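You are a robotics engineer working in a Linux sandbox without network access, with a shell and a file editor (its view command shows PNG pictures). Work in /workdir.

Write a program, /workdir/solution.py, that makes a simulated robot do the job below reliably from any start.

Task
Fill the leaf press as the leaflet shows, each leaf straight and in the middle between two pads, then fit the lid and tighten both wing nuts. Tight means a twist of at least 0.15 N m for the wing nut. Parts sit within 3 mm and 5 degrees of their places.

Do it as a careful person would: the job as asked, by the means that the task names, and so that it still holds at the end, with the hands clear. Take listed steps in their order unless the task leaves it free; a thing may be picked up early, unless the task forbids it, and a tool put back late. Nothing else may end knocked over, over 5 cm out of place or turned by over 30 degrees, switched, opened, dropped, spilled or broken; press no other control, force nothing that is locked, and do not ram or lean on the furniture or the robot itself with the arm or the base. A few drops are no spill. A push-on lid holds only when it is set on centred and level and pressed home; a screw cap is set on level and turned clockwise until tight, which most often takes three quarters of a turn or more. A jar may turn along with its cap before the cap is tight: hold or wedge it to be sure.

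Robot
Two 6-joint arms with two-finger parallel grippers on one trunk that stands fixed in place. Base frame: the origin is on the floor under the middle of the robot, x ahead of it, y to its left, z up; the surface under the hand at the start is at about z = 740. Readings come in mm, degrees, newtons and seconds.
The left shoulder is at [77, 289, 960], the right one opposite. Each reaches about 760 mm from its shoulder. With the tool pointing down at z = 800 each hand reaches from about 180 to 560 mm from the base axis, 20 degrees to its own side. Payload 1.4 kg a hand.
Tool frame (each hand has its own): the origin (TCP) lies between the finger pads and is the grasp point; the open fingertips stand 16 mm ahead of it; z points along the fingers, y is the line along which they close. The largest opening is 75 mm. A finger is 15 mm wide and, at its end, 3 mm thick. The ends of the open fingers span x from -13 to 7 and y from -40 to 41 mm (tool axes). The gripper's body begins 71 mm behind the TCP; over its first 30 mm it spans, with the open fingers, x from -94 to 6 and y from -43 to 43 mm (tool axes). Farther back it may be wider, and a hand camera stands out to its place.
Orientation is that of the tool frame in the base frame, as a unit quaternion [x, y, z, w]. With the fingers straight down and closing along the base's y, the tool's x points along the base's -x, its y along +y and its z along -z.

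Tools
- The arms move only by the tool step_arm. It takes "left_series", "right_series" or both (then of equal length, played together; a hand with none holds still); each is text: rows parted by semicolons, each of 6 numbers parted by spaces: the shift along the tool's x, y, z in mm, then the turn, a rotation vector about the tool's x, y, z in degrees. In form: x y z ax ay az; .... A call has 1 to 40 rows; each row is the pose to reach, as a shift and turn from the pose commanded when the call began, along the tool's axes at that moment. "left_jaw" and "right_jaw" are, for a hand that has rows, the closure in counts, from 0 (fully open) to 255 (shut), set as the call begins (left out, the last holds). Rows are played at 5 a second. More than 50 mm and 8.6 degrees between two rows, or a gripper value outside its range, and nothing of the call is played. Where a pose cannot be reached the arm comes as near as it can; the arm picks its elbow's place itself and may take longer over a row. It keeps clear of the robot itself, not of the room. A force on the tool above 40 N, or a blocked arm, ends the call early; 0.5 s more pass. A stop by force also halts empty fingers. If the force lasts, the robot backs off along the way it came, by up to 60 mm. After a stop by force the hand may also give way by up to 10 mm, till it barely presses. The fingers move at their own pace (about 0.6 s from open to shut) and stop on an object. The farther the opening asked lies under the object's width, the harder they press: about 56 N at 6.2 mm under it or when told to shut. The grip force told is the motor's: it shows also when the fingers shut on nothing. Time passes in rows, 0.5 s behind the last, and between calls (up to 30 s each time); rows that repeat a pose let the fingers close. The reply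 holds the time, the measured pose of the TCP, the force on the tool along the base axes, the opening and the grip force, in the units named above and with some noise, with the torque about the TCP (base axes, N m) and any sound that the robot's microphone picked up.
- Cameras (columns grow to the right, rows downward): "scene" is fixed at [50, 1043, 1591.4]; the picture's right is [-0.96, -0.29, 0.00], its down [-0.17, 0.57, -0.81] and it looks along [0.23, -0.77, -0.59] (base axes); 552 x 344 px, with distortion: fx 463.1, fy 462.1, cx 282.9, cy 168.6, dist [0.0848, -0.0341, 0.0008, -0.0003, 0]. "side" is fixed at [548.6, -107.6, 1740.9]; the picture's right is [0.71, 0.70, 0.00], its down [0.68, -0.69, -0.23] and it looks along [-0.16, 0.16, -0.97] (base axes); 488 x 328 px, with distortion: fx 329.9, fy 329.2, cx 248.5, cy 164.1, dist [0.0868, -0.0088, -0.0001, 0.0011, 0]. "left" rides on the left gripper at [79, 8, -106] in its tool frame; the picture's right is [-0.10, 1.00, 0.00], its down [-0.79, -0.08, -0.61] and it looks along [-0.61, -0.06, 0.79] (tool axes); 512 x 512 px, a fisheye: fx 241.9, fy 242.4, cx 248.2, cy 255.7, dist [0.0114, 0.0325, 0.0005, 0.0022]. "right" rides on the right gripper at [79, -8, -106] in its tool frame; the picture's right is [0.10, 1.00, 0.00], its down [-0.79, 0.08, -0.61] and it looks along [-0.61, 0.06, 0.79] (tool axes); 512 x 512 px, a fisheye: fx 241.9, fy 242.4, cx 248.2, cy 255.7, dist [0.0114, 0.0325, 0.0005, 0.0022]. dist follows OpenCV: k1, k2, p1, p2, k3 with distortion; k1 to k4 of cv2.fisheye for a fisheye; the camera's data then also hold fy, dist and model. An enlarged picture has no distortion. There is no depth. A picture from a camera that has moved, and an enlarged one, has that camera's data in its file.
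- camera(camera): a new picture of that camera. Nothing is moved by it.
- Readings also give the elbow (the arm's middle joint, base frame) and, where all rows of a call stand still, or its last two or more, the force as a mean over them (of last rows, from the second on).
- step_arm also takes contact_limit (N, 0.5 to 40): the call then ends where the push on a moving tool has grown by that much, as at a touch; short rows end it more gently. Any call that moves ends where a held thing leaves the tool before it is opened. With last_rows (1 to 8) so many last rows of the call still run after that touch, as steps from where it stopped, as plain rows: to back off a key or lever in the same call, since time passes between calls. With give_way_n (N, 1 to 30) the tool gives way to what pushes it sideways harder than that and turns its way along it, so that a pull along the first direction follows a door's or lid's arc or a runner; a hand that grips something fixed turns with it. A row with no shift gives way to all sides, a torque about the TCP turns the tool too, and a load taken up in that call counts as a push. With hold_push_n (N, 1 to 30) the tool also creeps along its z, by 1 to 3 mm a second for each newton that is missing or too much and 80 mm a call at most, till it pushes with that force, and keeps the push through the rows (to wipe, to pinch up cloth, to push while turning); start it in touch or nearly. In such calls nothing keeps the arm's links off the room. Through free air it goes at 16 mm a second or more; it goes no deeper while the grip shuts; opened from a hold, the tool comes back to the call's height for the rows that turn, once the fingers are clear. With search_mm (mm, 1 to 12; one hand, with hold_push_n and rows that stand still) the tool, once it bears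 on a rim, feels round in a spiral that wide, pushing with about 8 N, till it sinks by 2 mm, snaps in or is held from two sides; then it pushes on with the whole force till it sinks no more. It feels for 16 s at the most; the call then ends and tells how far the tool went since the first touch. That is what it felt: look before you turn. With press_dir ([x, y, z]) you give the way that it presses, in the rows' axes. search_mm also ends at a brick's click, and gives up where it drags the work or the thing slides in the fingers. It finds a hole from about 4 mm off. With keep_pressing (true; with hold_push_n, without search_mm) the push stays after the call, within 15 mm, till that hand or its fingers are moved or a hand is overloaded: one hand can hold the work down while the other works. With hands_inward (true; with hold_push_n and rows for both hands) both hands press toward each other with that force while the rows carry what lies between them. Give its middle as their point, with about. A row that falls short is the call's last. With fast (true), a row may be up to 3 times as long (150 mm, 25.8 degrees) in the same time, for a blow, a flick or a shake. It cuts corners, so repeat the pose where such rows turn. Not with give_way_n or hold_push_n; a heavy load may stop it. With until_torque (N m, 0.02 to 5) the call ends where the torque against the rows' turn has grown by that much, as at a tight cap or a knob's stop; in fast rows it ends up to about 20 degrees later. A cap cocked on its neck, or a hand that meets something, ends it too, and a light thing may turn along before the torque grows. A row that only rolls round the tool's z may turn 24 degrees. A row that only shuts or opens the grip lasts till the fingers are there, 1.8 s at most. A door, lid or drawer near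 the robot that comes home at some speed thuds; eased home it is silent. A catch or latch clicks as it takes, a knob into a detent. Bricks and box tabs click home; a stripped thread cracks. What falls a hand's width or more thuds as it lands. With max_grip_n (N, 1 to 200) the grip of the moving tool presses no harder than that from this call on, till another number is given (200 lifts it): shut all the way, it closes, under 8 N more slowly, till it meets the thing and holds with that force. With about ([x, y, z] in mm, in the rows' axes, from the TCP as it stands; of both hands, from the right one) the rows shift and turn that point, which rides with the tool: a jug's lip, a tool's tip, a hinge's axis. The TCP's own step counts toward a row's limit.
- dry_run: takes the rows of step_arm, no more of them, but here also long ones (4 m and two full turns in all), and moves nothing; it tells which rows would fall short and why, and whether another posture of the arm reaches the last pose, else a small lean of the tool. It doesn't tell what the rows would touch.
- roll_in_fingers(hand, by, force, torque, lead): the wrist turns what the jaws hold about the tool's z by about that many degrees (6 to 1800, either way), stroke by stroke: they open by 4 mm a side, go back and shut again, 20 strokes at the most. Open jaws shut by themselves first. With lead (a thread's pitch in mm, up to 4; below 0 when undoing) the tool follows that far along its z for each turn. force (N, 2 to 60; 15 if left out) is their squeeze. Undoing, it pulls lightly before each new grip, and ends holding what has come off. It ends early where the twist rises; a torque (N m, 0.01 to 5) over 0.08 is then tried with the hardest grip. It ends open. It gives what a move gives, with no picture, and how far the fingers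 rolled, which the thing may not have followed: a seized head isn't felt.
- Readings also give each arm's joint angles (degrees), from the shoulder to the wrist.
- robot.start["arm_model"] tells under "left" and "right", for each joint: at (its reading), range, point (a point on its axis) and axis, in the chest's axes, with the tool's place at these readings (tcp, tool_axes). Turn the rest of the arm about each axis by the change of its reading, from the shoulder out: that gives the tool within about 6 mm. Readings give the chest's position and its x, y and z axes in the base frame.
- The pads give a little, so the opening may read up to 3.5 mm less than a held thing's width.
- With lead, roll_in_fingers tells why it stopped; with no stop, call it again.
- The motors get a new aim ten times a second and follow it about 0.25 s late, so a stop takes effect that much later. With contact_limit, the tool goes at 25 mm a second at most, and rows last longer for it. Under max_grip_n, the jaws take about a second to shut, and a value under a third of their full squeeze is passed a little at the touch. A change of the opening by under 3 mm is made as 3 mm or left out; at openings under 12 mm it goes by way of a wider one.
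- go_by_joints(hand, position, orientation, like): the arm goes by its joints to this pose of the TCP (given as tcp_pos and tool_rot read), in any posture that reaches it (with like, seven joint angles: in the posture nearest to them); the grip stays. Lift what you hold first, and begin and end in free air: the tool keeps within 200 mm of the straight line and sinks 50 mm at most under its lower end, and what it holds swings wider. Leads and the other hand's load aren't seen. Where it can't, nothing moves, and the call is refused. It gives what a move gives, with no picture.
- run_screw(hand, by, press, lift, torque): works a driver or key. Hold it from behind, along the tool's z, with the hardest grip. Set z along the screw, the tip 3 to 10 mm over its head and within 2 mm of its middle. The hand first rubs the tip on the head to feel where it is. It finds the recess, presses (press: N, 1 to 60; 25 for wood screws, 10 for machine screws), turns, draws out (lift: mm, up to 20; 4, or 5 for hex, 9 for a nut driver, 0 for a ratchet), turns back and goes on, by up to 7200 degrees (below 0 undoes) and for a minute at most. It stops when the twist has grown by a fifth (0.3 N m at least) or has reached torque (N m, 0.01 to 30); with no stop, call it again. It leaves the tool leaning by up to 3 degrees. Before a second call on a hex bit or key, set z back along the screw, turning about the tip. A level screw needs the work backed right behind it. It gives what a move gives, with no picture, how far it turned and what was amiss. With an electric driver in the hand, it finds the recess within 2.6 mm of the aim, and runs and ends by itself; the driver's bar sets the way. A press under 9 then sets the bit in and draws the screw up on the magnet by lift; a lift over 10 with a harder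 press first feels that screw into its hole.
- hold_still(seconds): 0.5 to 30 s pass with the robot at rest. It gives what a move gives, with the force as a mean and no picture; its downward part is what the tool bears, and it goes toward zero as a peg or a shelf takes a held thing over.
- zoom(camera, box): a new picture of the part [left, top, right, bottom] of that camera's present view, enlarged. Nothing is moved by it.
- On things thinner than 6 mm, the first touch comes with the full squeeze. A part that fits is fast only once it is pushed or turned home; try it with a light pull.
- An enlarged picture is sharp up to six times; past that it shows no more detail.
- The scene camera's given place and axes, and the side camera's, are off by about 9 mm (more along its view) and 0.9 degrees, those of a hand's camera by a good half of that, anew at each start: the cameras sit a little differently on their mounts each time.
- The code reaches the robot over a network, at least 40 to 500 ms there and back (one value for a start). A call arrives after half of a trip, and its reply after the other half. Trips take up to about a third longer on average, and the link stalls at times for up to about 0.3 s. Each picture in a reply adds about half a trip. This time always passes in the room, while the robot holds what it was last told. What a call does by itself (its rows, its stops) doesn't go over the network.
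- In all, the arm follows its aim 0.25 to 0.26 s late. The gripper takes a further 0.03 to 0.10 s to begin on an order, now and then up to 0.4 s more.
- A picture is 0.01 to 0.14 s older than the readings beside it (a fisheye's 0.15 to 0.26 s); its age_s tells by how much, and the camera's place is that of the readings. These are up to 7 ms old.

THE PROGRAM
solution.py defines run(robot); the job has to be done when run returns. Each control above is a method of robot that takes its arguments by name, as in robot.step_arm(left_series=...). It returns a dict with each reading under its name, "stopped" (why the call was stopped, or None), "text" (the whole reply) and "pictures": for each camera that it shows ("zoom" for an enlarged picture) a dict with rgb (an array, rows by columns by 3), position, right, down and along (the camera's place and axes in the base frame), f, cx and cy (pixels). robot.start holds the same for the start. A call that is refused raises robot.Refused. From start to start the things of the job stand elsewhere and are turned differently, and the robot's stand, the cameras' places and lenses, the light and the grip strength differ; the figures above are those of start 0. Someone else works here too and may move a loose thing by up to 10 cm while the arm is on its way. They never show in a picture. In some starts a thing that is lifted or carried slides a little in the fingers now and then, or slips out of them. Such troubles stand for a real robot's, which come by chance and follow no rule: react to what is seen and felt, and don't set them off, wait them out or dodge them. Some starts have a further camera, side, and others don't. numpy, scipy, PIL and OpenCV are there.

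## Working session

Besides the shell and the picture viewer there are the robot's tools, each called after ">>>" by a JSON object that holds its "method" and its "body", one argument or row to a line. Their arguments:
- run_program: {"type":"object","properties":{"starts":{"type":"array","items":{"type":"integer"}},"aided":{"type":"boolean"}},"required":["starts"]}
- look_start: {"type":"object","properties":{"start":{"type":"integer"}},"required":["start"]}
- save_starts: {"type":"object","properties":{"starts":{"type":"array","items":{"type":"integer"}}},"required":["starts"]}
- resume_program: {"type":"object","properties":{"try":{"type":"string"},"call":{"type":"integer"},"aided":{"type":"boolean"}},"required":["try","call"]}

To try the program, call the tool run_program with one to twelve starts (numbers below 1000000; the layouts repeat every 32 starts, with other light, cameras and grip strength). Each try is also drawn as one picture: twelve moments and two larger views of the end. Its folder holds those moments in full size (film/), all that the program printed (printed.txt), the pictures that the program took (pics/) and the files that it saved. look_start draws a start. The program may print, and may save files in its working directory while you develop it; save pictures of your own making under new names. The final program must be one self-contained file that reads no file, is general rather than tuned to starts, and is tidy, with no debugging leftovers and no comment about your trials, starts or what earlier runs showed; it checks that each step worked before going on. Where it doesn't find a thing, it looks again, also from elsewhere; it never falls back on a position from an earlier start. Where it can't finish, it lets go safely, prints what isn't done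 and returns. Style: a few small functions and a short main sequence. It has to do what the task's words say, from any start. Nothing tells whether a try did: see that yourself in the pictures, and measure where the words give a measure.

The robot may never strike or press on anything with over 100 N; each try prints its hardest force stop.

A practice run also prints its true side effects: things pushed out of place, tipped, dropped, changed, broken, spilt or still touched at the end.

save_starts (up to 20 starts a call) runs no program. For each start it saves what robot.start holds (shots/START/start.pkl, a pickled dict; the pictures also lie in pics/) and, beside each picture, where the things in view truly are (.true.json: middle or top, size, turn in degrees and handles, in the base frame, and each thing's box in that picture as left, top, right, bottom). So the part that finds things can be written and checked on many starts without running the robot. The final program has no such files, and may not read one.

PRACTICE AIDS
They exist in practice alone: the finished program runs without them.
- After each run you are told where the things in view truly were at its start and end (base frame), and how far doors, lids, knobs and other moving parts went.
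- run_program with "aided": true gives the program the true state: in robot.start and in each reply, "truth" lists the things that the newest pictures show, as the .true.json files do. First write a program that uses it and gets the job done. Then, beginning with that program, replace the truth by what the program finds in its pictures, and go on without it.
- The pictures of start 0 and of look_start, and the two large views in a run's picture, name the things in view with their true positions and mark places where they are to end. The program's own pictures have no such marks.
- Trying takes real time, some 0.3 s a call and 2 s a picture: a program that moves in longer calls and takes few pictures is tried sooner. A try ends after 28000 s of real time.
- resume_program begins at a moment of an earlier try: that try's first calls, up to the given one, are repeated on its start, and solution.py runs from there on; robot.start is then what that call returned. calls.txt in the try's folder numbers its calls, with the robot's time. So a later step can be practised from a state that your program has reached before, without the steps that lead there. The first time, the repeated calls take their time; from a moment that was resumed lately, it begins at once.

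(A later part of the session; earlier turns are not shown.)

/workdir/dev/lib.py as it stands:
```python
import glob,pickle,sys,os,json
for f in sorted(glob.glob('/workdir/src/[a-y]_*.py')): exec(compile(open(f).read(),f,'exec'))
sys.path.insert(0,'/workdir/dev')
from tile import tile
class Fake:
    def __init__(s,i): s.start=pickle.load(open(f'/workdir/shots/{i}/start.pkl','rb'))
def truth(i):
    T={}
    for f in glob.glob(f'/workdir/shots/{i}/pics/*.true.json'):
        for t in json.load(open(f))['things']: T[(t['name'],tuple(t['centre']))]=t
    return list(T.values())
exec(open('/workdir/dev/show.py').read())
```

```bash
cd /workdir; cat src/c_vision.py
```

```text
# ---------------------------------------------------------------- pictures

class View:
    """A picture together with the best known pose of the camera that took it."""

    def __init__(self, picture, camera, blockers=()):
        self.lens, self.camera = picture, camera
        self.rgb = cv2.GaussianBlur(picture["rgb"].astype(np.float32), (0, 0), 0.7)
        self.size = np.array(self.rgb.shape[1::-1])
        self.blind = self.cover(blockers, grow=3)
        if picture.get("model") == "fisheye":
            self.blind |= cv2.dilate((self.rgb.max(-1) < 8).astype(np.uint8), np.ones((5, 5)))

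    def pixels(self, points):
        X = carry(inv(self.camera), points)
        lens = self.lens
        if lens.get("model") == "fisheye":
            radius = np.hypot(X[..., 0], X[..., 1]) + 1e-9
            angle = np.minimum(np.arctan2(radius, X[..., 2]), 1.5)
            scale = angle * np.polyval([*lens["dist"][::-1], 1], angle ** 2) / radius
        else:
            scale = 1 / np.maximum(X[..., 2], 5)
        return X[..., :2] * scale[..., None] * [lens["f"], lens.get("fy", lens["f"])] + [lens["cx"], lens["cy"]]

    def ground(self, uv, z):
        """The point at this height that a pixel of an enlarged picture shows."""
        ray = self.camera[:3, :3] @ np.r_[(uv - [self.lens["cx"], self.lens["cy"]]) / self.lens["f"], 1]
        return self.camera[:3, 3] + ray * (z - self.camera[2, 3]) / ray[2]

    def ring(self, points):
        """Those corners of a convex piece that make up its silhouette, in order."""
        X = carry(inv(self.camera), points)
        flat = X[:, :2] / np.maximum(X[:, 2:], 5)
        return cv2.convexHull(flat.astype(np.float32), returnPoints=False)[:, 0]

    def cover(self, pieces, grow=0):
        """The pixels that these convex pieces cover."""
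        mask = np.zeros(self.rgb.shape[:2], np.uint8)
        for piece in pieces:
            outline = self.pixels(along_ring(piece[self.ring(piece)], 4)[0])
            cv2.fillPoly(mask, [np.round(np.clip(outline, -9999, 9999)).astype(np.int32)], 1)
        return cv2.dilate(mask, np.ones((2 * grow + 1, 2 * grow + 1))) if grow else mask

    def within(self, uv, margin=2):
        return np.all((uv >= margin) & (uv <= self.size - 1 - margin), axis=-1)

    def sees(self, uv):
        return self.within(uv) & (sample(self.blind, uv, cv2.INTER_NEAREST) == 0)

    def mm_per_pixel(self, points):
        X = carry(inv(self.camera), points)
        return (norm(X, axis=-1) if self.lens.get("model") == "fisheye" else X[..., 2]) / self.lens["f"]


def sample(image, uv, mode=cv2.INTER_LINEAR):
    grid = np.atleast_3d(uv if uv.ndim == 3 else uv[None]).astype(np.float32)
    values = cv2.remap(image, grid, None, mode, borderMode=cv2.BORDER_REPLICATE)
    return values if uv.ndim == 3 else values[0]


def along_ring(corners, spacing, closed=True):
    """Evenly spaced points on a polygon, and its direction at each."""
    corners = np.r_[corners, corners[:1]] if closed else corners
    steps = np.diff(corners, axis=0)
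    lengths = norm(steps, axis=1) + 1e-9
    ends = np.cumsum(lengths)
    count = max(12, int(ends[-1] / spacing))
    at = (np.arange(count) + 0.5) * ends[-1] / count
    side = np.searchsorted(ends, at)
    direction = steps[side] / lengths[side, None]
    return corners[side + 1] - direction * (ends[side] - at)[:, None], direction


def outline(view, shape, T):
    """Points on the shape's visible outline: place on the part, pixel, outward normal and kind."""
    posts = view.cover([carry(T, post) for post in shape.posts], grow=2)
    solids = view.cover([carry(T, solid) for solid in shape.solids])
    found = []
    for kind, pieces in (("solid", shape.solids), ("loop", shape.loops), ("hole", shape.holes), ("post", shape.posts)):
        for piece in pieces:
            corners = piece[view.ring(carry(T, piece))] if kind in ("solid", "post") else piece
            points, direction = along_ring(corners, shape.spacing, closed=shape.material != "finger")
            uv = view.pixels(carry(T, points))
            tangent = view.pixels(carry(T, points + 0.1 * direction)) - uv
            area = cv2.contourArea(uv.astype(np.float32), oriented=True) * (-1 if kind == "hole" else 1)
            normal = np.sign(area) * tangent[:, ::-1] * [1, -1] / (norm(tangent, axis=1)[:, None] + 1e-9)
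            keep = view.sees(uv)
            if kind != "post":
                keep &= sample(posts, uv, cv2.INTER_NEAREST) == 0
            if kind == "solid":
                keep &= sample(solids, uv + 2.5 * normal, cv2.INTER_NEAREST) == 0
            kinds = np.where((kind == "post") & (points[:, 2] > BOLT_TOP - 1), "tip", kind)
            found.append((points[keep], uv[keep], normal[keep], kinds[keep]))
    return [np.concatenate(column) for column in zip(*found)]


def find_edges(view, ink, uv, normal, posts, reach):
    """How far along each normal the outline really lies, in pixels, and whether it shows at all.

    Without an ink any change of colour counts. Bare steel begins where the colour behind it first ends.
    """
    steps = np.arange(-np.ceil(reach) - 1.5, np.ceil(reach) + 1.6, 0.5)
    grid = uv[:, None] + steps[None, :, None] * normal[:, None]
    tint = sample(view.rgb, grid) @ np.array([[1.5, -1.5, 0], [0, 1, -1], [0.12, 0.12, 0.12]]).T
    if ink is None:
        drop = norm(tint[:, :-4] - tint[:, 4:], axis=2)
    else:
        profile = sample(ink, grid)
        change = np.minimum(norm(tint - tint[:, -1:], axis=2), 40)
        profile[posts] = np.maximum.accumulate(change[:, ::-1], axis=1)[posts, ::-1]
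        drop = profile[:, :-4] - profile[:, 4:]
    steps = steps[2:-2]
    best = np.clip(np.argmax(drop * np.exp(-0.4 * (steps / reach) ** 2), axis=1), 1, len(steps) - 2)
    before, peak, after = (drop[np.arange(len(best)), best + i] for i in (-1, 0, 1))
    offset = steps[best] + np.clip(0.25 * (before - after) / np.minimum(before - 2 * peak + after, -1e-3), -0.5, 0.5)
    return offset, (peak > 6) & (peak >= np.maximum(before, after) - 1)


class Fit:
    """A part's fitted pose, the share of its visible outline that matched, and that share by kind."""

    def __init__(self, pose, matched=(), kinds=(), firmness=0.0, roughness=1.0):
        self.pose, self.matched, self.kinds = pose, np.asarray(matched, bool), np.asarray(kinds)
        self.firmness, self.roughness = firmness, roughness
        self.score = self.matched.sum() / max(len(self.matched), 40)

    def share(self, kind):
        chosen = self.matched[self.kinds == kind] if len(self.kinds) else self.matched
        return chosen.sum() / max(len(chosen), 8)


def fit(view, shape, guess, spread, reach=6.0):
    """Moves the shape from the guess until its outline lies on the edges in the picture.

    spread tells how far the guess may be off, along and about the part's own axes.
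    """
    ink = INKS[shape.material](*np.moveaxis(view.rgb, -1, 0)).astype(np.float32) if shape.material in INKS else None
    unshaded = np.minimum(ink, 35) if shape.material == "wood" else ink
    v, spread = np.zeros(6), np.array(spread, float)
    for search in np.maximum(np.r_[np.geomspace(max(reach, 1.0), 1.0, 6), 0.7, 0.7], 2 * shape.slop):
        points, uv, normal, kinds = outline(view, shape, guess @ from_six(v))
        if len(points) < 15:
            return Fit(guess)
        scale = view.mm_per_pixel(carry(guess @ from_six(v), points))
        pixel = np.median(scale)
        edges = unshaded if search > 1.5 else ink
        offset, shows = find_edges(view, edges, uv, normal, np.isin(kinds, ("post", "tip")), max(search / pixel, 2))
        usable = shows & ((search < 3.6) | np.isin(kinds, ("solid", "loop")))
        target = uv + offset[:, None] * normal

        def misfit(v):
            return ((view.pixels(carry(guess @ from_six(v), points)) - target) * normal).sum(1) * scale

        noise = max(search / 5, 0.4 * pixel, shape.slop)
        for _ in range(4):
            error = misfit(v)
            slope = np.array([misfit(v + 0.01 * unit) - error for unit in np.eye(6)]).T / 0.01
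            weight = usable / (1 + (error / noise) ** 2) / (1.5 * noise) ** 2
            firmness = slope.T @ (slope * weight[:, None])
            v -= np.linalg.solve(firmness + np.diag(spread ** -2), slope.T @ (weight * error) + v / spread ** 2)
    error = np.where(shows, abs(misfit(v)), 9)
    matched = error < max(0.6, 1.1 * pixel, shape.slop)
    return Fit(guess @ from_six(v), matched, kinds, firmness, np.minimum(error, 1).mean())


def best_fit(view, shape, guesses, spread, reach=6.0, enough=0.93):
    """The best of the fits from several guesses; a good one ends the search."""
    best = Fit(guesses[0])
    for guess in guesses:
        best = max(best, fit(view, shape, guess, spread, reach), key=lambda found: found.score)
        if best.score >= enough:
            break
    return best


def roaming_fit(view, shape, guesses, spread, reach=6.0, enough=0.93):
    """The same, but it goes on from poses round the best one for as long as that helps."""
    best = best_fit(view, shape, guesses, spread, reach, enough)
    for _ in range(5):
        around = [best.pose @ from_six(share * step) for step in np.diag(spread) for share in (-0.5, 0.5)]
        found = best if best.score >= enough else best_fit(view, shape, [best.pose] + around, spread, reach, enough)
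        if found.score < best.score + 0.01:
            break
        best = found
    return best


def fit_bolts(view, top, height, ends):
    """The pose of the press by its bare bolts, given the pose of the top layer, which has some play on them."""
    view.blind |= view.cover([carry(top, circle(x, HOLE_RADIUS + 0.8, height)) for x in ends])
    shape, guess = Shape("pad", posts=bolts(height, ends)), flattened(top, height * UP, TABLE + FEET + height)
    fits = [fit(view, shape, guess @ shift(x, y), (2, 2, 1.2, 0.2, 0.2, TURNING_PLAY), reach=2.5)
            for x, y in ((0, 0), (-2, 0), (2, 0), (0, -2), (0, 2))]
    best = max(fits, key=lambda found: found.share("tip") + found.score - 0.03 * apart(found.pose, guess))
    best.firmness += np.diag([0, 0, 0, 0, 0, TURNING_PLAY ** -2])
    return best


def fit_tip(view, tip):
    """Where the flat end of a bolt is that should be at this point."""
    fits = [fit(view, BOLT_FACE, shift(*tip + [x, y, 0]), (2, 2, 0.05, 0.05, 0.05, 0.05), reach=1.2)
            for x, y in product((0, -2, 2), repeat=2)]
    best = min(fits, key=lambda found: found.roughness + 0.015 * norm(found.pose[:3, 3] - tip))
    return best.pose[:3, 3] if best.roughness < 0.24 else tip


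def leaf_colour(view, shape, T):
    """The colour of the leaf that is seen at this pose."""
    r, g, _ = np.median(view.rgb[view.cover([carry(T, 0.7 * shape.points)]) > view.blind], axis=0)
    return "red" if r > 1.45 * g else "green" if r < 0.92 * g else "yellow"


def lies_open(view, kind, T):
    """Whether a leaf, or the wood of the base, shows round this pose."""
    rgb = view.rgb[view.cover([carry(T, 0.6 * RED.corners)]) > view.blind]
    shows = colour_mask(kind.shape.material, rgb) if kind.is_leaf else rgb[:, 2] < 0.75 * rgb[:, 0]
    return shows.sum() > 0.4 * len(rgb)


def nearby(T, distance, angle, roll=0.0):
    """T and some poses round it."""
    places = [(0, 0), (1, 0), (-1, 0), (0, 1), (0, -1), (1, 1), (-1, -1), (1, -1), (-1, 1)]
    poses = [T] + [T @ level(x * distance, y * distance, 0, yaw) for x, y in places for yaw in (-angle, angle)]
    return poses + ([T @ shift(z=z) @ turn(x=x) for z in (0, -8) for x in (-roll, roll)] if roll else [])


# ---------------------------------------------------------------- the table from above

CELL = 2.0
AREA = np.stack(np.meshgrid(np.arange(110, 820, CELL), np.arange(-480, 620, CELL), indexing="ij"), axis=-1)


def from_above(view, height):
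    """The picture as a map of the plane at this height over the table, and where that map is valid."""
    points = np.dstack([AREA, np.full(AREA.shape[:2], TABLE + height)])
    uv = view.pixels(points)
    sight = points - view.camera[:3, 3]
    steep = -sight[..., 2] > 0.33 * norm(sight, axis=-1)
    return sample(view.rgb, uv), view.sees(uv) & steep


def stencil(corners, yaw, radius, grow=0):
    """A flat outline, turned by yaw, as a mask on the map's cells."""
    mask = np.zeros((2 * radius + 1, 2 * radius + 1), np.uint8)
    cells = carry(turn(z=yaw), corners)[:, 1::-1] / CELL + radius
    cv2.fillPoly(mask, [np.round(cells * 16).astype(np.int32)], 1, shift=4)
    return (cv2.dilate(mask, disc(grow / CELL)) if grow else mask).astype(np.float32)


def disc(radius):
    size = 2 * int(round(radius)) + 1
    return cv2.getStructuringElement(cv2.MORPH_ELLIPSE, (size, size))


def spot_flat(view, kind, height, bleached=False):
    """Rough poses of the flat parts of a kind that lie about this high over the table, best first."""
    rgb, valid = from_above(view, height + kind.thickness)
    own = colour_mask(kind.shape.material, rgb) | (bleached & colour_mask("pad", rgb))
    table = colour_mask("table", rgb)
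    inside = np.where(own, 1, np.where(table, -1, -0.3)).astype(np.float32) * valid
    outside = np.where(own, -1, np.where(table, 1, -0.1)).astype(np.float32) * valid
    radius = int((norm(kind.corners[:, :2], axis=1).max() + 20) / CELL)
    best, best_yaw = np.full(own.shape, -1, np.float32), np.zeros(own.shape)
    for yaw in np.arange(0, 180, 6):
        body = stencil(kind.corners, yaw, radius)
        rim = stencil(kind.corners, yaw, radius, 16) - stencil(kind.corners, yaw, radius, 6)
        filled = cv2.filter2D(inside, -1, body / body.sum(), borderType=cv2.BORDER_CONSTANT)
        clear = cv2.filter2D(outside, -1, rim / rim.sum(), borderType=cv2.BORDER_CONSTANT)
        score = np.where((filled > 0.3) & (clear > (-0.2 if kind.is_leaf else 0.15)), 0.65 * filled + 0.35 * clear, -1)
        best_yaw[score > best] = yaw
        best = np.maximum(best, score)
    poses = []
    while len(poses) < 5 and best.max() > 0.35:
        cell = np.unravel_index(np.argmax(best), best.shape)
        poses.append(level(*AREA[cell], TABLE + height, best_yaw[cell]))
        best[covered(poses[-1], *abs(kind.corners[:, :2]).max(0) + 22)] = -1
    return poses


def spot_nuts(view, press):
    """Rough places of nuts that lie on the table."""
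    view.blind |= view.cover([carry(press, box(HALF_LENGTH + 6, HALF_WIDTH, 0, BOLT_TOP + 22))], grow=2)
    rgb, valid = from_above(view, 7)
    table = colour_mask("table", rgb) | ~valid
    brass = cv2.morphologyEx((colour_mask("brass", rgb) & valid).astype(np.uint8), cv2.MORPH_CLOSE, disc(2))
    count, labels, stats, _ = cv2.connectedComponentsWithStats(brass)
    places = []
    for label in range(1, count):
        if 60 < stats[label, cv2.CC_STAT_AREA] * CELL ** 2 < 900:
            middle = AREA[labels == label].mean(0)
            distance = norm(AREA - middle, axis=-1)
            if distance[labels == label].max() < 30 and table[(distance > 24) & (distance < 36)].mean() > 0.35:
                places.append(np.r_[middle, TABLE])
    return places


def brass_middle(view, place):
    """The pixel in the middle of what looks like brass near a place."""
    uv = view.pixels(place + 8 * UP)
    brass = colour_mask("brass", view.rgb) & ~colour_mask("wood", view.rgb) & (view.blind == 0)
    rows, columns = np.nonzero(cv2.morphologyEx(brass.astype(np.uint8), cv2.MORPH_OPEN, disc(2)))
    for radius in (42, 26, 26):
        near = np.hypot(columns - uv[0], rows - uv[1]) * view.mm_per_pixel(place) < radius
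        if near.sum() >= 30:
            uv = np.array([columns[near].mean(), rows[near].mean()])
    return uv


def fit_nut(view, place, yaw=0.0):
    """The nut that stands or lies near this place, which is on the surface that bears it."""
    best = Fit(shift(*place))
    for uv in (brass_middle(view, place), view.pixels(place + 8 * UP)):
        for attitude, period, rock in NUT_RESTS:
            middle = carry(attitude, [0, 0, 9])
            resting = shift(-middle[0], -middle[1], -lowest(attitude, NUT.points)) @ attitude
            x, y, _ = view.ground(uv, place[2] + middle[2] + resting[2, 3])
            guesses = [level(x, y, place[2], yaw + more) for more in range(0, period, 20)]
            found = best_fit(view, nut_shape(resting), guesses, [6, 6, 3, rock, rock, 20], reach=4, enough=0.97)
            found.pose = found.pose @ resting
            best = max(best, found, key=lambda found: found.score)
            if best.score > 0.9:
                return best
    return best


def cells_of(points):
    index = np.round((np.asarray(points)[..., :2] - AREA[0, 0]) / CELL).astype(int)
    return tuple(np.moveaxis(np.clip(index, 0, np.array(AREA.shape[:2]) - 1), -1, 0))


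def covered(T, half_length, half_width):
    """The map's cells under a level rectangle."""
    return (abs((AREA - T[:2, 3]) @ T[:2, :2]) < [half_length, half_width]).all(-1)


class Chart:
    """A map that tells where the table is bare, apart from the press."""

    def __init__(self):
        self.bare = np.zeros(AREA.shape[:2], bool)
        self.steepness = np.zeros(AREA.shape[:2])

    def update(self, view, press):
        rgb, valid = from_above(view, 10)
        points = np.dstack([AREA, np.full(valid.shape, TABLE + 10)])
        sight = view.camera[:3, 3] - points
        steepness = sight[..., 2] / norm(sight, axis=-1)
        behind_press = sample(view.cover([carry(press, box(HALF_LENGTH + 6, HALF_WIDTH + 6, 0, BOLT_TOP + 6))], grow=2),
                              view.pixels(points), cv2.INTER_NEAREST) > 0
        steepness[behind_press] = 0.1
        fresh = valid & (steepness > np.minimum(self.steepness, 0.9))
        self.bare[fresh] = (colour_mask("table", rgb) | behind_press)[fresh]
        self.steepness[fresh] = steepness[fresh]

    def taken(self):
        return cv2.morphologyEx((~self.bare).astype(np.uint8), cv2.MORPH_OPEN, np.ones((2, 2)))

    def places(self, half_length, half_width, yaws, press=None):
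        """Rows of x, y and yaw for a part of this size, with its distance to the nearest thing or table edge."""
        taken = self.taken() | (press is not None and covered(press, HALF_LENGTH, HALF_WIDTH))
        room = cv2.distanceTransform(1 - taken, cv2.DIST_L2, 5) * CELL
        body = np.array(list(product(np.linspace(-1, 1, 11) * half_length, np.linspace(-1, 1, 5) * half_width, [0])))
        middles, rows = AREA[::5, ::5].reshape(-1, 2), []
        for yaw in yaws:
            least = room[cells_of(middles[:, None] + carry(turn(z=yaw), body)[:, :2])].min(1)
            rows.append(np.c_[middles, np.full(len(middles), yaw), least][least > 11])
        return np.vstack(rows)

    def heights(self, press=None):
        """How high the hand's body has to stay over each cell. What is large and at the back may rise steeply."""
        large = cv2.morphologyEx(self.taken(), cv2.MORPH_OPEN, disc(20))
        run = np.cumprod(large[::-1], axis=0)[::-1]
        heights = 18 * self.taken() + 1.6 * np.cumsum(run, axis=0) * CELL * (run.sum(0) * CELL < 300)
        if press is not None:
            heights[covered(press, HALF_LENGTH, HALF_WIDTH)] = BOLT_TOP + 12
        return TABLE + 3 + cv2.dilate(heights.astype(np.float32), disc(6))
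```

```bash
cd /workdir; cat dev/trace.py dev/brief.py dev/offline.py dev/resume.py dev/mk.sh; ls runs/040_start62 | head -50
```

```text
import pickle,time,sys,re
np.set_printoptions(suppress=True,linewidth=190,precision=2)
NOW=[0.0,0]
def P(T): return 'None' if T is None else '(%.1f %.1f %.1f y%.1f t%.1f)'%(*T[:3,3],yaw_of(T),tilt_of(T))
_print=print
def log(*a):
    with open('log.txt','a') as f: _print('[%.0f p%d]'%tuple(NOW),*a,file=f)
def print(*a): log(*a); _print('[%.0f]'%NOW[0],' '.join(map(str,a))[:110])
def after(owner,name,report):
    f=owner[name] if isinstance(owner,dict) else getattr(owner,name)
    def g(*a,**k):
        try: r=f(*a,**k)
        except Trouble as e:
            if not getattr(e,'told',0): log('TROUBLE in',name,':',e); e.told=1
            raise
        s=report(r,*a,**k)
        if s: log(name,s)
        return r
    g.__name__=name
    owner.__setitem__(name,g) if isinstance(owner,dict) else setattr(owner,name,g)
LAST=[None,0,0]
def _bf(r,view,shape,guesses,spread,*a,**k):
    if not k.get('keep') and (LAST[0] is None or LAST[1]!=NOW[1] or LAST[2] is not shape or r.score>LAST[0].score): LAST[:]=r,NOW[1],shape
    with open('fits.pkl','ab') as f: pickle.dump(dict(n=NOW[1],lens={k:v for k,v in view.lens.items() if k!='rgb'},camera=view.camera,blind=np.packbits(view.blind),shape=vars(shape),guess=guesses[0],spread=spread,pose=r.pose,matched=r.matched,score=r.score),f)
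after(globals(),'best_fit',_bf)
def _note(r,arm,reply,*a):
    NOW[0]=reply['t']
    if reply.get('stopped'): return arm.side+' STOP '+reply['stopped'][:150]
    x=[l[:200] for l in reply.get('text','').split('\n') if re.search('sound|heard|microphone|note|thud|click|crack',l)]
    if x: return str(x)
after(Arm,'note',_note)
def _pic(r,*a,**k): NOW[1]+=1
after(Arm,'look',_pic); after(Arm,'look_closely',_pic)
def sc(): f=LAST[0]; return 's%.2f r%.2f post%.2f hole%.2f'%(f.score,f.roughness,f.share('post'),f.share('hole'))
after(Cell,'sight',lambda r,c,arm,kind,g,*a,**k:f'{arm.side} {kind.name} {P(g)} -> {P(r)} {sc()}')
BL=[None]
def _fb(r,view,top,h,ends):
    BL[0]=r; _bf(r,view,Shape("pad",posts=bolts(h,ends)),[r.pose],None,keep=1)
after(globals(),'fit_bolts',_fb)
def _sp(r,c,arm,*a,**k):
    b,BL[0]=BL[0],None
    return f'{arm.side} {"MISSED" if r is None else P(c.press)} top{P(LAST[0].pose)} s{LAST[0].score:.2f} '+('post%.2f'%LAST[0].share('post') if b is None else 'bolts %.2f tip%.2f off%s'%(b.score,b.share('tip'),to_six(inv(b.pose)@LAST[0].pose)[[0,1,2,5]].round(1)))
after(Cell,'sight_press',_sp)
after(Arm,'find_fingers',lambda r,arm:f'{arm.side} {to_six(r.pose)} {r.score:.2f}')
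after(Arm,'measure_load',lambda r,arm,shape,g,*a,**k:f'{to_six(inv(g)@r)} w{arm.width} {sc()}')
G=globals()
after(G,'plan_move',lambda r,c,kind,pose,goals,*a,**k:f'{kind.name} {P(pose)} '+('NONE' if r is None else f'{r[0].side} at{r[1][0,3]:.0f} tilt{np.degrees(np.arctan2(r[1][0,2],-r[1][2,2])):.0f} -> {P(r[2])}'))
after(G,'pick',lambda r,c,arm,kind,*a:f'{kind.name} '+('MOVED' if r is None else f'w{arm.width}'))
after(G,'rake',lambda r,c,kind,pose:f'{kind.name} {P(pose)} -> {P(r)}')
after(G,'lies_right',lambda r,c,kind:f'{kind.name} {"OK" if r else "BAD"} {to_six(inv(places_in_press(c,kind)[0])@LAST[0].pose)} {sc()}')
after(G,'fit_tip',lambda r,v,t:str((r-t).round(1)))
after(G,'put_back',lambda r,c,arm:f'{arm.side} w{arm.width} hint{P(c.hint)}')
for n in ('thread_on','add_nuts','screw_down','look_past_load','place_press','fetch','steady','start_nut','fetch_nut','empty_hands'): after(G,n,lambda r,*a,**k:None)
after(G,'sight_nut',lambda r,c,arm,p,*a,**k:f'{arm.side} {p[:2]} -> {P(r)}')
after(G,'sight_upright_nut',lambda r,arm,p,*a:f'{arm.side} {P(r)} off {(r[:3,3]-p).round(1)} s{LAST[0].score:.2f}')
after(Cell,'fit_stack',lambda r,c,arm,*a,**k:f'{arm.side} {P(LAST[0].pose)} s{LAST[0].score:.2f}' if k else None)
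after(Arm,'travel',lambda r,arm,T,*a,**k:f'{arm.side} off {(arm.pose[:3,3]-T[:3,3]).round(1)} q{arm.q.round()}' if norm(arm.pose[:3,3]-T[:3,3])>8 else None)
after(G,'check_nut',lambda r,c,arm,e:f'{arm.side} {e} OK')
after(G,'side_view_error',lambda r,*a:str(to_six(r)[[0,1,2,5]].round(1)))
after(G,'stroke',lambda r,c,arm,e,n:f'{arm.side} turns {c.nuts[e]:.2f} {"TIGHT" if r is None else P(r)}')
after(G,'lay_leaf',lambda r,c,arm,kind,held,flip:f'before release {to_six(inv(c.press@turn(z=flip)@shift(z=c.filling))@LAST[0].pose).round(1)}')
after(G,'grip_nut',lambda r,c,arm,nut,h,t,*a,**k:f'{arm.side} rel{wrap(h-yaw_of(nut)):.0f} tilt{t} '+('MOVED' if r is None else f'w{arm.width}'))
after(G,'turn_about',lambda r,arm,p,deg,*a,**k:f'{arm.side} {deg:.0f} yaw{yaw_of(arm.pose@DOWN):.0f} F{arm.force} M{arm.moment} w{arm.width}' if deg<0 else None)

CALLS=[0]
def count_calls(robot):
    class R:
        start=robot.start; Refused=robot.Refused
        def __getattr__(s,n):
            f=getattr(robot,n)
            def g(*a,**k):
                r=f(*a,**k); CALLS[0]+=1; R.last=r
                if 'truth' in r and r['truth']: R.truth=r['truth']
                return r
            return g
    return R()
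def freeze(cell):
    K=[BASE,LID,BLOTTER,RED,YELLOW,GREEN]
    d=dict(vars(cell)); arms=cell.arms
    st=dict(arms=[{k:v for k,v in vars(a).items() if k not in('robot','reply','lens')} for a in arms],marks=cell.calibration.marks,
        sightings=[(arms.index(s[0]),*s[1:]) for s in cell.calibration.sightings],bare=np.packbits(cell.chart.bare),steep=(cell.chart.steepness*100).astype(np.uint8),
        layers=[K.index(k) for k in cell.layers],parked=[arms.index(a) for a in cell.parked],steadying=None if cell.steadying is None else arms.index(cell.steadying),
        rest={k:v for k,v in d.items() if k not in('arms','left','right','calibration','chart','layers','parked','steadying')},now=list(NOW),calls=CALLS[0])
    return st
def thaw(robot,st):
    K=[BASE,LID,BLOTTER,RED,YELLOW,GREEN]
    cell=Cell.__new__(Cell); arms=[]
    for d in st['arms']:
        a=Arm.__new__(Arm); vars(a).update(d); a.robot=robot; arms.append(a); a.lens=robot.camera(camera=a.side)['pictures'][a.side]; NOW[1]+=1
    cell.arms=cell.left,cell.right=tuple(arms); cell.calibration=Calibration(cell.arms); cell.calibration.marks=st['marks']
    cell.calibration.sightings=[(arms[s[0]],*s[1:]) for s in st['sightings']]; cell.chart=Chart()
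    cell.chart.bare=np.unpackbits(st['bare'])[:cell.chart.bare.size].reshape(cell.chart.bare.shape)>0; cell.chart.steepness=st['steep']/100
    cell.layers=[K[i] for i in st['layers']]; cell.parked={arms[i] for i in st['parked']}; cell.steadying=None if st['steadying'] is None else arms[st['steadying']]
    cell.misses=0; cell.hint=None; vars(cell).update(st['rest']); CALLS[0]+=st['calls']; return cell
def show_truth(cell,names=('press','pad','leaf','lid','nut')):
    R=cell.left.robot
    if 'truth' not in R.start or not cell.layers: return
    r=R.camera(camera='scene'); NOW[1]+=1
    ts=[t for t in r['truth'] if norm(np.array(t['centre'][:2])-cell.press[:2,3])<100]
    b=[t for t in ts if t['name']=='press base']
    if not b: return
    B=level(*b[0]['centre'],b[0]['yaw']); s='base %s y%.0f |'%(b[0]['centre'][:2],b[0]['yaw'])
    for t in sorted(ts,key=lambda t:t['centre'][2]):
        if t is not b[0] and any(n in t['name'] for n in names):
            x,y,_=carry(inv(B),t['centre']); s+=' %s(%.1f %.1f %.0f y%.0f%s)'%({'blotting':'p','press':'LID'}.get(t['name'].split()[0],t['name'][:3].upper()),x,y,t['centre'][2],wrap(t['yaw']-b[0]['yaw'],180),' t%.0f'%t['tilt'] if t.get('tilt') else '')
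    log('  T',s)
after(G,'stroke',lambda r,c,*a:show_truth(c))
after(G,'steady',lambda r,c,*a:show_truth(c))
def _persist(r,step,cell,*a,**k):
    show_truth(cell)
    pickle.dump(freeze(cell),open('state_%d.pkl'%CALLS[0],'wb')); return f'== DONE {step.__name__} {getattr(a[0],"name","") if a else ""} call {CALLS[0]} cpu {time.process_time():.0f}'
after(G,'persist',_persist)
_init=Cell.__init__
Cell.__init__=lambda s,robot:_init(s,count_calls(robot))
after(Arm,'land',lambda r,arm,T:f'{arm.side} from {T[2,3]:.1f} got {r:.1f} lateral {(inv(T)@arm.pose)[:2,3].round(1)} F{arm.force}')
after(G,'seat_nut',lambda r,arm,hand,held,side:f'{arm.side} {r} at {(inv(hand)@arm.pose)[:3,3].round(1)}')
"""brief.py RUN [from_t [to_t]] : condensed log"""
import sys,glob,re
d=glob.glob('/workdir/runs/%s*'%sys.argv[1])[0]; a=float(sys.argv[2]) if len(sys.argv)>2 else 0; b=float(sys.argv[3]) if len(sys.argv)>3 else 1e9
pat=sys.argv[4] if len(sys.argv)>4 else r'TROUBLE|DONE|STOP|BAD|MISSED|MOVED|Not done|rake|NONE|misplaced|side_view|Error'
t=0
for l in open(d+('/log.txt' if glob.glob(d+'/log.txt') else '/printed.txt')):
    m=re.match(r'\[(\d+) ',l)
    if m: t=int(m[1])
    if a<=t<=b and re.search(pat,l): print(l.rstrip().replace('persist == ','').replace(' post0.00','').replace(' hole0.00','').replace('; the commanded pose is now the measured one','')[:170])
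"""offline.py : load(RUN, CALL) -> a thawed cell without a robot"""
exec(open('/workdir/dev/lib.py').read())
def load(run,call):
    st=pickle.load(open(glob.glob(f'/workdir/runs/{run}*')[0]+f'/state_{call}.pkl','rb'))
    K=[BASE,LID,BLOTTER,RED,YELLOW,GREEN]
    cell=Cell.__new__(Cell); arms=[]
    for d in st['arms']:
        a=Arm.__new__(Arm); vars(a).update(d); arms.append(a)
    cell.arms=cell.left,cell.right=tuple(arms); cell.chart=Chart()
    cell.chart.bare=np.unpackbits(st['bare'])[:cell.chart.bare.size].reshape(cell.chart.bare.shape)>0; cell.chart.steepness=st['steep']/100
    cell.layers=[K[i] for i in st['layers']]; vars(cell).update(st['rest']); cell.parked=set(); cell.steadying=None
    return cell
def P(T): return 'None' if T is None else '(%.1f %.1f %.1f y%.1f t%.1f)'%(*T[:3,3],yaw_of(T),tilt_of(T))
"""resume.py RUN CALL BODYFILE : builds solution.py that thaws the saved state and runs go(cell) from BODYFILE"""
import sys,glob,base64,zlib,subprocess
d=glob.glob('/workdir/runs/%s*'%sys.argv[1])[0]
b=base64.b64encode(zlib.compress(open(f'{d}/state_{sys.argv[2]}.pkl','rb').read())).decode()
open('/tmp/tail.py','w').write(open(sys.argv[3]).read()+f'''
import base64,zlib
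def run(robot):
    st=pickle.loads(zlib.decompress(base64.b64decode("{b}")))
    R=count_calls(robot)
    import copy
    cell=thaw(R,st); NOW[0]=st['now'][0]
    go(cell)
''')
subprocess.run(['/workdir/dev/mk.sh','dev/trace.py','src/z_main.py','/tmp/tail.py'])
#!/bin/bash
cd /workdir; cat src/[a-y]_*.py "$@" > solution.py; python3 -m py_compile solution.py && rm -rf __pycache__
calls.txt
film
film.png
fits.pkl
log.txt
pics
printed.txt
solution.py
state_10.pkl
state_110.pkl
state_138.pkl
state_14.pkl
state_167.pkl
state_203.pkl
state_234.pkl
state_260.pkl
state_302.pkl
state_32.pkl
state_345.pkl
state_48.pkl
state_5.pkl
state_74.pkl
state_82.pkl
```

```bash
cd /workdir; python dev/brief.py 040_start62 1500 1e9 '.' | head -70; echo; python dev/brief.py 040_start81 0 1e9
```

```text
[1511 p178] sight_nut left [442.3  149.01] -> (444.6 150.7 753.2 y-107.1 t114.5)
[1516 p179] sight_nut left [435.9  153.43] -> (444.6 149.9 751.1 y-107.2 t115.3)
[1530 p179] grip_nut left rel-180 tilt0 w13.3
[1543 p180] sight_nut left [441.21 149.21] -> (440.4 148.7 753.4 y-111.6 t114.4)
[1548 p181] sight_nut left [431.9  152.03] -> (440.3 146.9 751.1 y-111.5 t115.3)
[1562 p181] grip_nut left rel-180 tilt0 w13.3
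[1576 p182] sight_nut left [442.38 149.02] -> (441.7 152.2 753.3 y-106.2 t114.5)
[1581 p183] sight_nut left [432.97 154.78] -> (442.1 150.9 751.1 y-106.4 t115.5)
[1594 p183] grip_nut left rel-180 tilt0 w13.4
[1608 p184] sight_nut left [442.37 149.62] -> (445.3 151.5 753.4 y-105.2 t114.5)
[1613 p185] sight_nut left [436.47 153.87] -> (445.6 149.9 751.1 y-105.4 t115.4)
[1624 p185] grip_nut left rel-180 tilt0 w13.4
[1638 p186] sight_nut left [442.35 149.42] -> (443.7 149.0 753.1 y-104.1 t114.8)
[1644 p187] sight_nut left [434.88 151.19] -> (443.4 147.7 751.5 y-104.4 t115.4)
[1660 p187] grip_nut left rel-180 tilt0 w10.4
[1669 p187] TROUBLE in fetch_nut : no wing nut can be taken by its hub
[1669 p187] Trying again, because no wing nut can be taken by its hub.
[1677 p189] sight_nut left [334. 222.] -> None
[1677 p190] sight_nut left [435.76 151.41] -> (442.9 149.5 755.6 y-106.4 t114.8)
[1687 p191] sight_nut left [434.22 152.06] -> (442.9 147.5 751.1 y-106.3 t115.4)
[1704 p191] grip_nut left rel-180 tilt0 w13.6
[1717 p192] sight_nut left [398.91 186.49] -> (402.3 189.1 752.0 y165.9 t115.3)
[1720 p193] sight_nut left [404.5  197.85] -> (402.5 189.8 751.2 y166.1 t115.2)
[1739 p193] grip_nut left rel-180 tilt0 w7.5
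[1756 p194] sight_nut left [348.09 165.77] -> (346.7 169.5 751.4 y-169.3 t115.6)
[1760 p195] sight_nut left [345.01 178.35] -> (346.2 169.4 751.6 y-169.0 t115.5)
[1776 p195] grip_nut left rel-180 tilt0 w13.4
[1788 p196] sight_nut left [399.14 187.99] -> (400.2 189.8 752.1 y164.3 t115.3)
[1790 p197] sight_nut left [402.63 198.51] -> (400.0 190.1 751.6 y164.4 t115.4)
[1809 p197] grip_nut left rel-180 tilt0 w7.5
[1826 p198] sight_nut left [348.92 165.69] -> (345.2 169.7 751.7 y-168.1 t115.7)
[1830 p199] sight_nut left [343.32 178.54] -> (344.3 169.4 751.4 y-167.8 t115.3)
[1843 p199] grip_nut left rel-180 tilt0 w11.1
[1856 p200] sight_nut left [399.19 187.66] -> (400.4 191.0 752.5 y159.6 t115.6)
[1858 p201] sight_nut left [403.51 199.49] -> (400.5 191.5 751.1 y159.8 t115.4)
[1877 p201] grip_nut left rel-180 tilt0 w7.5
[1895 p202] sight_nut left [349.43 166.09] -> (348.6 166.5 747.6 y-164.0 t89.4)
[1899 p203] sight_nut left [345.86 176.11] -> (348.1 166.1 748.7 y-164.1 t89.9)
[1913 p203] grip_nut left rel-180 tilt0 w11.7
[1925 p204] sight_nut left [399.31 186.5 ] -> (397.5 190.5 752.6 y154.8 t115.4)
[1928 p205] sight_nut left [401.29 198.7 ] -> (397.1 190.8 750.6 y155.1 t115.7)
[1948 p205] grip_nut left rel-180 tilt0 w13.3
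[1963 p206] sight_nut left [350.06 165.15] -> (351.0 167.7 751.4 y-163.0 t115.3)
[1967 p207] sight_nut left [348.43 176.38] -> (349.9 167.0 751.6 y-162.7 t115.3)
[1980 p207] grip_nut left rel-180 tilt0 w13.4
[1989 p207] TROUBLE in fetch_nut : no wing nut can be taken by its hub
[1989 p207] Trying again, because no wing nut can be taken by its hub.
[1996 p209] sight_nut left [ 314.15 -194.08] -> None
[1996 p210] sight_nut left [349.82 175.62] -> (353.4 167.8 754.3 y-162.4 t115.0)
[2003 p211] sight_nut left [350.64 176.41] -> (351.3 167.1 751.6 y-162.4 t115.3)
[2014 p211] grip_nut left rel-180 tilt0 w11.1
[2030 p212] sight_nut left [442.1  149.85] -> (441.5 149.9 752.5 y-99.4 t114.7)
[2035 p213] sight_nut left [432.57 151.33] -> (440.9 147.0 751.0 y-99.3 t115.5)
[2051 p213] grip_nut left rel-180 tilt0 w13.1
[2065 p214] sight_nut left [442.58 149.31] -> (441.9 149.1 752.8 y-105.0 t114.7)
[2070 p215] sight_nut left [433.17 151.45] -> (441.8 147.9 751.3 y-105.0 t115.4)
[2086 p215] grip_nut left rel-180 tilt0 w13.8
[2100 p216] sight_nut left [442.81 149.66] -> (442.3 151.3 752.7 y-108.0 t114.3)
[2105 p217] sight_nut left [433.59 154.12] -> (442.4 149.6 751.0 y-108.1 t115.4)
[2116 p217] grip_nut left rel-180 tilt0 w13.3
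[2130 p218] sight_nut left [442.43 149.2 ] -> (446.5 151.6 752.4 y-98.7 t114.8)
[2135 p219] sight_nut left [437.52 152.95] -> (446.3 150.2 751.2 y-98.6 t115.5)
[2151 p219] grip_nut left rel-180 tilt0 w13.1
[2164 p220] sight_nut left [441.55 150.28] -> (443.1 150.9 753.0 y-103.1 t114.7)
[2170 p221] sight_nut left [434.3  152.99] -> (443.3 149.2 751.2 y-103.0 t115.4)
[2181 p221] grip_nut left rel-180 tilt0 w13.3
[2195 p222] sight_nut left [442.47 150.22] -> (445.7 151.1 752.1 y-96.2 t114.7)
[2200 p223] sight_nut left [436.7  152.02] -> (445.7 148.8 751.1 y-96.0 t115.5)
[2217 p223] grip_nut left rel-180 tilt0 w13.1
[2230 p224] sight_nut left [442.27 149.75] -> (444.4 151.1 752.5 y-97.1 t114.8)

[8 p2] DONE align_camera  call 5 cpu 1
[18 p4] DONE align_camera  call 10 cpu 2
[25 p6] sight_press left MISSED top(613.0 -61.2 749.9 y123.9 t8.4) s0.70 post0.06
[25 p7] DONE find_press  call 15 cpu 4
[63 p15] DONE calibrate  call 35 cpu 7
[90 p22] DONE survey  call 52 cpu 8
[155 p32] DONE place_press  call 87 cpu 14
[207 p44] DONE calibrate  call 113 cpu 17
[219 p48] DONE free_the_leaves  call 121 cpu 19
[252 p54] side_view_error [-0.   0.7 -0.1  0.1]
[271 p57] DONE add_layer pad call 150 cpu 21
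[378 p71] TROUBLE in lay_leaf : the red leaf cannot be brought over the middle of the press
[452 p79] DONE add_layer red leaf call 240 cpu 31
[491 p85] side_view_error [-0.1  0.8 -0.4 -0. ]
[510 p88] DONE add_layer pad call 273 cpu 33
[567 p97] DONE add_layer yellow leaf call 301 cpu 38
[603 p103] side_view_error [-1.1  0.4 -0.2 -0.7]
[614 p106] DONE add_layer pad call 328 cpu 41
[659 p114] DONE add_layer green leaf call 351 cpu 45
[750 p145] TROUBLE in fetch : no loose pad is to be seen
[842 p174] TROUBLE in fetch : no loose pad is to be seen
[933 p204] TROUBLE in fetch : no loose pad is to be seen
[1025 p235] TROUBLE in fetch : no loose pad is to be seen
[1118 p267] TROUBLE in fetch : no loose pad is to be seen
[1209 p296] TROUBLE in fetch : no loose pad is to be seen
[1300 p324] TROUBLE in fetch : no loose pad is to be seen
[1392 p353] TROUBLE in fetch : no loose pad is to be seen
[1392 p353] Not done, because no loose pad is to be seen.
```

```bash
cd /workdir; python dev/brief.py 040_start60; echo; python dev/brief.py 040_start105; echo;  python dev/brief.py 040_start104
```

```text
[6 p2] DONE align_camera  call 5 cpu 1
[15 p4] DONE align_camera  call 10 cpu 1
[23 p6] DONE find_press  call 14 cpu 2
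[57 p14] DONE calibrate  call 32 cpu 5
[85 p21] DONE survey  call 49 cpu 5
[140 p31] DONE place_press  call 82 cpu 9
[190 p43] DONE calibrate  call 107 cpu 13
[198 p46] DONE free_the_leaves  call 113 cpu 14
[236 p52] side_view_error [ 0.4  2.1  0.1 -0.2]
[249 p55] DONE add_layer pad call 142 cpu 16
[301 p65] DONE add_layer red leaf call 171 cpu 20
[343 p71] side_view_error [ 0.7  1.6 -0.2  0.5]
[366 p74] DONE add_layer pad call 202 cpu 23
[398 p79] sight_press right MISSED top(316.6 91.0 755.4 y63.8 t2.7) s0.28
[402 p80] sight_press right MISSED top(304.0 79.8 743.0 y61.4 t2.4) s0.19
[425 p84] TROUBLE in lay_leaf : the right hand cannot reach its aim
[475 p88] sight_press right MISSED top(287.1 96.5 744.5 y48.6 t0.3) s0.21
[478 p89] sight_press right MISSED top(289.8 92.6 735.1 y39.8 t4.7) s0.88 bolts 0.33 tip0.00 off[ 0.1  1.1 -6.2 -0.5]
[523 p97] DONE add_layer yellow leaf call 289 cpu 33
[559 p103] side_view_error [-1.   1.   0.  -0.1]
[578 p106] DONE add_layer pad call 318 cpu 36
[620 p114] DONE add_layer green leaf call 341 cpu 40
[661 p121] side_view_error [-1.   1.  -0.1  0. ]
[675 p124] DONE add_layer pad call 370 cpu 44
[682 p126] plan_move lid (612.9 -36.2 752.0 y93.2 t0.0) NONE
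[682 p126] plan_move lid (612.9 -36.2 752.0 y93.2 t0.0) NONE
[706 p127] rake lid (612.9 -36.2 752.0 y93.2 t0.0) -> (598.4 -37.6 752.5 y93.4 t0.0)
[710 p128] plan_move lid (592.9 -33.9 753.0 y68.9 t0.0) NONE
[731 p130] note right STOP stopped in row 15 (right hand): the force on the tool passed its limit at 40 N (the readings are from after the stop); the commanded pose is no
[731 p130] TROUBLE in travel : the right arm was stopped: stopped in row 15 (right hand): the force on the tool passed its limit at 40 N (the readings are from after the 
[761 p131] plan_move lid (593.8 -33.7 753.6 y-111.1 t0.0) NONE
[786 p133] note right STOP stopped in row 15 (right hand): the force on the tool passed its limit at 40 N (the readings are from after the stop); the commanded pose is no
[786 p133] TROUBLE in travel : the right arm was stopped: stopped in row 15 (right hand): the force on the tool passed its limit at 40 N (the readings are from after the 
[812 p134] plan_move lid (595.9 -31.7 753.6 y-110.9 t0.0) NONE
[840 p136] note right STOP stopped in row 15 (right hand): the force on the tool passed its limit at 40 N (the readings are from after the stop); the commanded pose is no
[840 p136] TROUBLE in travel : the right arm was stopped: stopped in row 15 (right hand): the force on the tool passed its limit at 40 N (the readings are from after the 
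[850 p136] note right STOP stopped in row 15 (right hand): the arm was blocked
[850 p136] TROUBLE in travel : the right arm was stopped: stopped in row 15 (right hand): the arm was blocked
[867 p137] plan_move lid (606.4 -24.2 764.1 y-111.6 t0.0) NONE
[934 p144] side_view_error [-2.2  1.4 -0.1  0.1]
[956 p147] DONE add_layer lid call 517 cpu 65
[1350 p191] DONE add_nuts  call 720 cpu 109
[1546 p203] DONE tighten  call 792 cpu 112
[1805 p219] note right STOP stopped in row 7 (right hand): the torque grew by the amount asked
[1806 p219] note right STOP stopped in row 2 (right hand): the torque grew by the amount asked
[1809 p219] DONE tighten  call 893 cpu 118
[1867 p223] note left STOP stopped in row 12 (left hand): the torque grew by the amount asked
[1868 p223] note left STOP stopped in row 3 (left hand): the torque grew by the amount asked
[1871 p223] DONE tighten  call 919 cpu 119

[8 p2] DONE align_camera  call 5 cpu 1
[17 p4] DONE align_camera  call 10 cpu 2
[25 p6] DONE find_press  call 14 cpu 2
[58 p14] DONE calibrate  call 33 cpu 4
[85 p21] DONE survey  call 50 cpu 5
[139 p31] DONE place_press  call 82 cpu 9
[150 p34] sight_press left MISSED top(290.9 120.1 742.5 y69.3 t0.7) s0.52 post0.71
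[199 p45] DONE calibrate  call 111 cpu 18
[243 p52] DONE free_the_leaves  call 136 cpu 21
[272 p58] side_view_error [ 0.2 -0.1 -0.6  0.1]
[294 p61] DONE add_layer pad call 165 cpu 23
[364 p73] lies_right red leaf BAD [-2.91  1.8   0.62 -0.05  0.3   0.17] s0.99 r0.14
[402 p80] DONE add_layer red leaf call 225 cpu 31
[443 p86] side_view_error [ 1.2  0.3 -0.1  0. ]
[465 p89] DONE add_layer pad call 255 cpu 34
[552 p103] DONE add_layer yellow leaf call 301 cpu 39
[593 p109] side_view_error [ 0.6  0.2  0.4 -0.7]
[609 p112] DONE add_layer pad call 329 cpu 42
[619 p114] plan_move green leaf (227.8 -46.9 752.1 y-90.0 t0.0) NONE
[638 p115] rake green leaf (227.8 -46.9 752.1 y-90.0 t0.0) -> (272.6 -45.3 753.3 y-89.3 t0.0)
[689 p124] DONE add_layer green leaf call 370 cpu 48
[696 p126] plan_move pad (237.0 394.7 754.7 y92.4 t0.0) NONE
[696 p126] plan_move pad (237.0 394.7 754.7 y92.4 t0.0) NONE
[718 p127] rake pad (237.0 394.7 754.7 y92.4 t0.0) -> (279.3 395.2 751.9 y91.6 t0.0)
[756 p132] side_view_error [ 0.7 -0.4  0.5 -0.2]
[770 p135] DONE add_layer pad call 406 cpu 54
[815 p141] side_view_error [ 0.7  0.5 -0.6  0.2]
[831 p144] DONE add_layer lid call 435 cpu 57
[980 p165] note left STOP stopped in row 5 (left hand): the force on the tool passed its limit at 45 N (the readings are from after the stop); the commanded pose is now t
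[1092 p180] DONE add_nuts  call 579 cpu 96
[1307 p192] DONE tighten  call 651 cpu 119
[1311 p193] TROUBLE in steady : the left hand cannot reach its aim
[1577 p210] note right STOP stopped in row 28 (right hand): the torque grew by the amount asked
[1590 p211] note right STOP stopped in row 4 (right hand): the torque grew by the amount asked
[1591 p211] note right STOP stopped in row 3 (right hand): the torque grew by the amount asked
[1595 p211] DONE tighten  call 762 cpu 128
[1615 p212] TROUBLE in steady : the left hand cannot reach its aim
[1764 p229] note left STOP stopped in row 11 (left hand): the torque grew by the amount asked
[1765 p229] note left STOP stopped in row 3 (left hand): the torque grew by the amount asked
[1768 p229] DONE tighten  call 840 cpu 135

[6 p2] DONE align_camera  call 5 cpu 1
[16 p4] DONE align_camera  call 10 cpu 1
[24 p6] sight_press left MISSED top(658.3 -116.6 762.7 y116.5 t16.9) s0.67 post0.04
[24 p7] DONE find_press  call 15 cpu 4
[59 p15] DONE calibrate  call 34 cpu 6
[86 p22] DONE survey  call 50 cpu 7
[137 p32] DONE place_press  call 81 cpu 10
[193 p44] DONE calibrate  call 108 cpu 17
[200 p47] DONE free_the_leaves  call 114 cpu 18
[235 p53] side_view_error [-0.4  0.3 -0.3 -0.2]
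[257 p56] DONE add_layer pad call 144 cpu 21
[309 p65] DONE add_layer red leaf call 170 cpu 24
[345 p71] side_view_error [-0.2 -0.1 -0.7 -0.7]
[367 p74] DONE add_layer pad call 201 cpu 27
[433 p84] DONE add_layer yellow leaf call 233 cpu 32
[470 p90] side_view_error [ 0.1 -0.3 -0.6 -0.4]
[487 p93] DONE add_layer pad call 262 cpu 35
[536 p101] DONE add_layer green leaf call 286 cpu 38
[543 p103] plan_move pad (649.2 308.9 751.0 y89.6 t0.0) NONE
[562 p104] rake pad (649.2 308.9 751.0 y89.6 t0.0) -> (558.6 308.6 747.8 y89.8 t0.0)
[595 p109] side_view_error [ 0.  -0.3 -0.7 -0.3]
[611 p112] DONE add_layer pad call 326 cpu 42
[620 p114] plan_move lid (654.9 -89.6 748.8 y120.1 t18.1) NONE
[620 p114] plan_move lid (654.9 -89.6 748.8 y120.1 t18.1) NONE
[641 p115] rake lid (654.9 -89.6 748.8 y120.1 t18.1) -> (640.0 -97.2 745.9 y119.8 t18.4)
[644 p116] plan_move lid (643.2 -101.6 750.3 y149.0 t21.1) NONE
[707 p125] side_view_error [-0.  -0.5 -0.7 -0.5]
[723 p128] DONE add_layer lid call 384 cpu 52
[1131 p148] TROUBLE in sight_upright_nut : a wing nut is not on its bolt
[1139 p150] TROUBLE in sight_upright_nut : a wing nut is not on its bolt
[1147 p152] TROUBLE in sight_upright_nut : a wing nut is not on its bolt
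[1147 p152] TROUBLE in check_nut : a wing nut did not stay on its bolt
[1365 p175] DONE add_nuts  call 730 cpu 108
[1549 p187] DONE tighten  call 800 cpu 110
[1785 p202] note right STOP stopped in row 21 (right hand): the torque grew by the amount asked
[1786 p202] note right STOP stopped in row 3 (right hand): the torque grew by the amount asked
[1789 p202] DONE tighten  call 892 cpu 114
[1848 p206] note left STOP stopped in row 11 (left hand): the torque grew by the amount asked
[1850 p206] note left STOP stopped in row 3 (left hand): the torque grew by the amount asked
[1853 p206] DONE tighten  call 918 cpu 115
```

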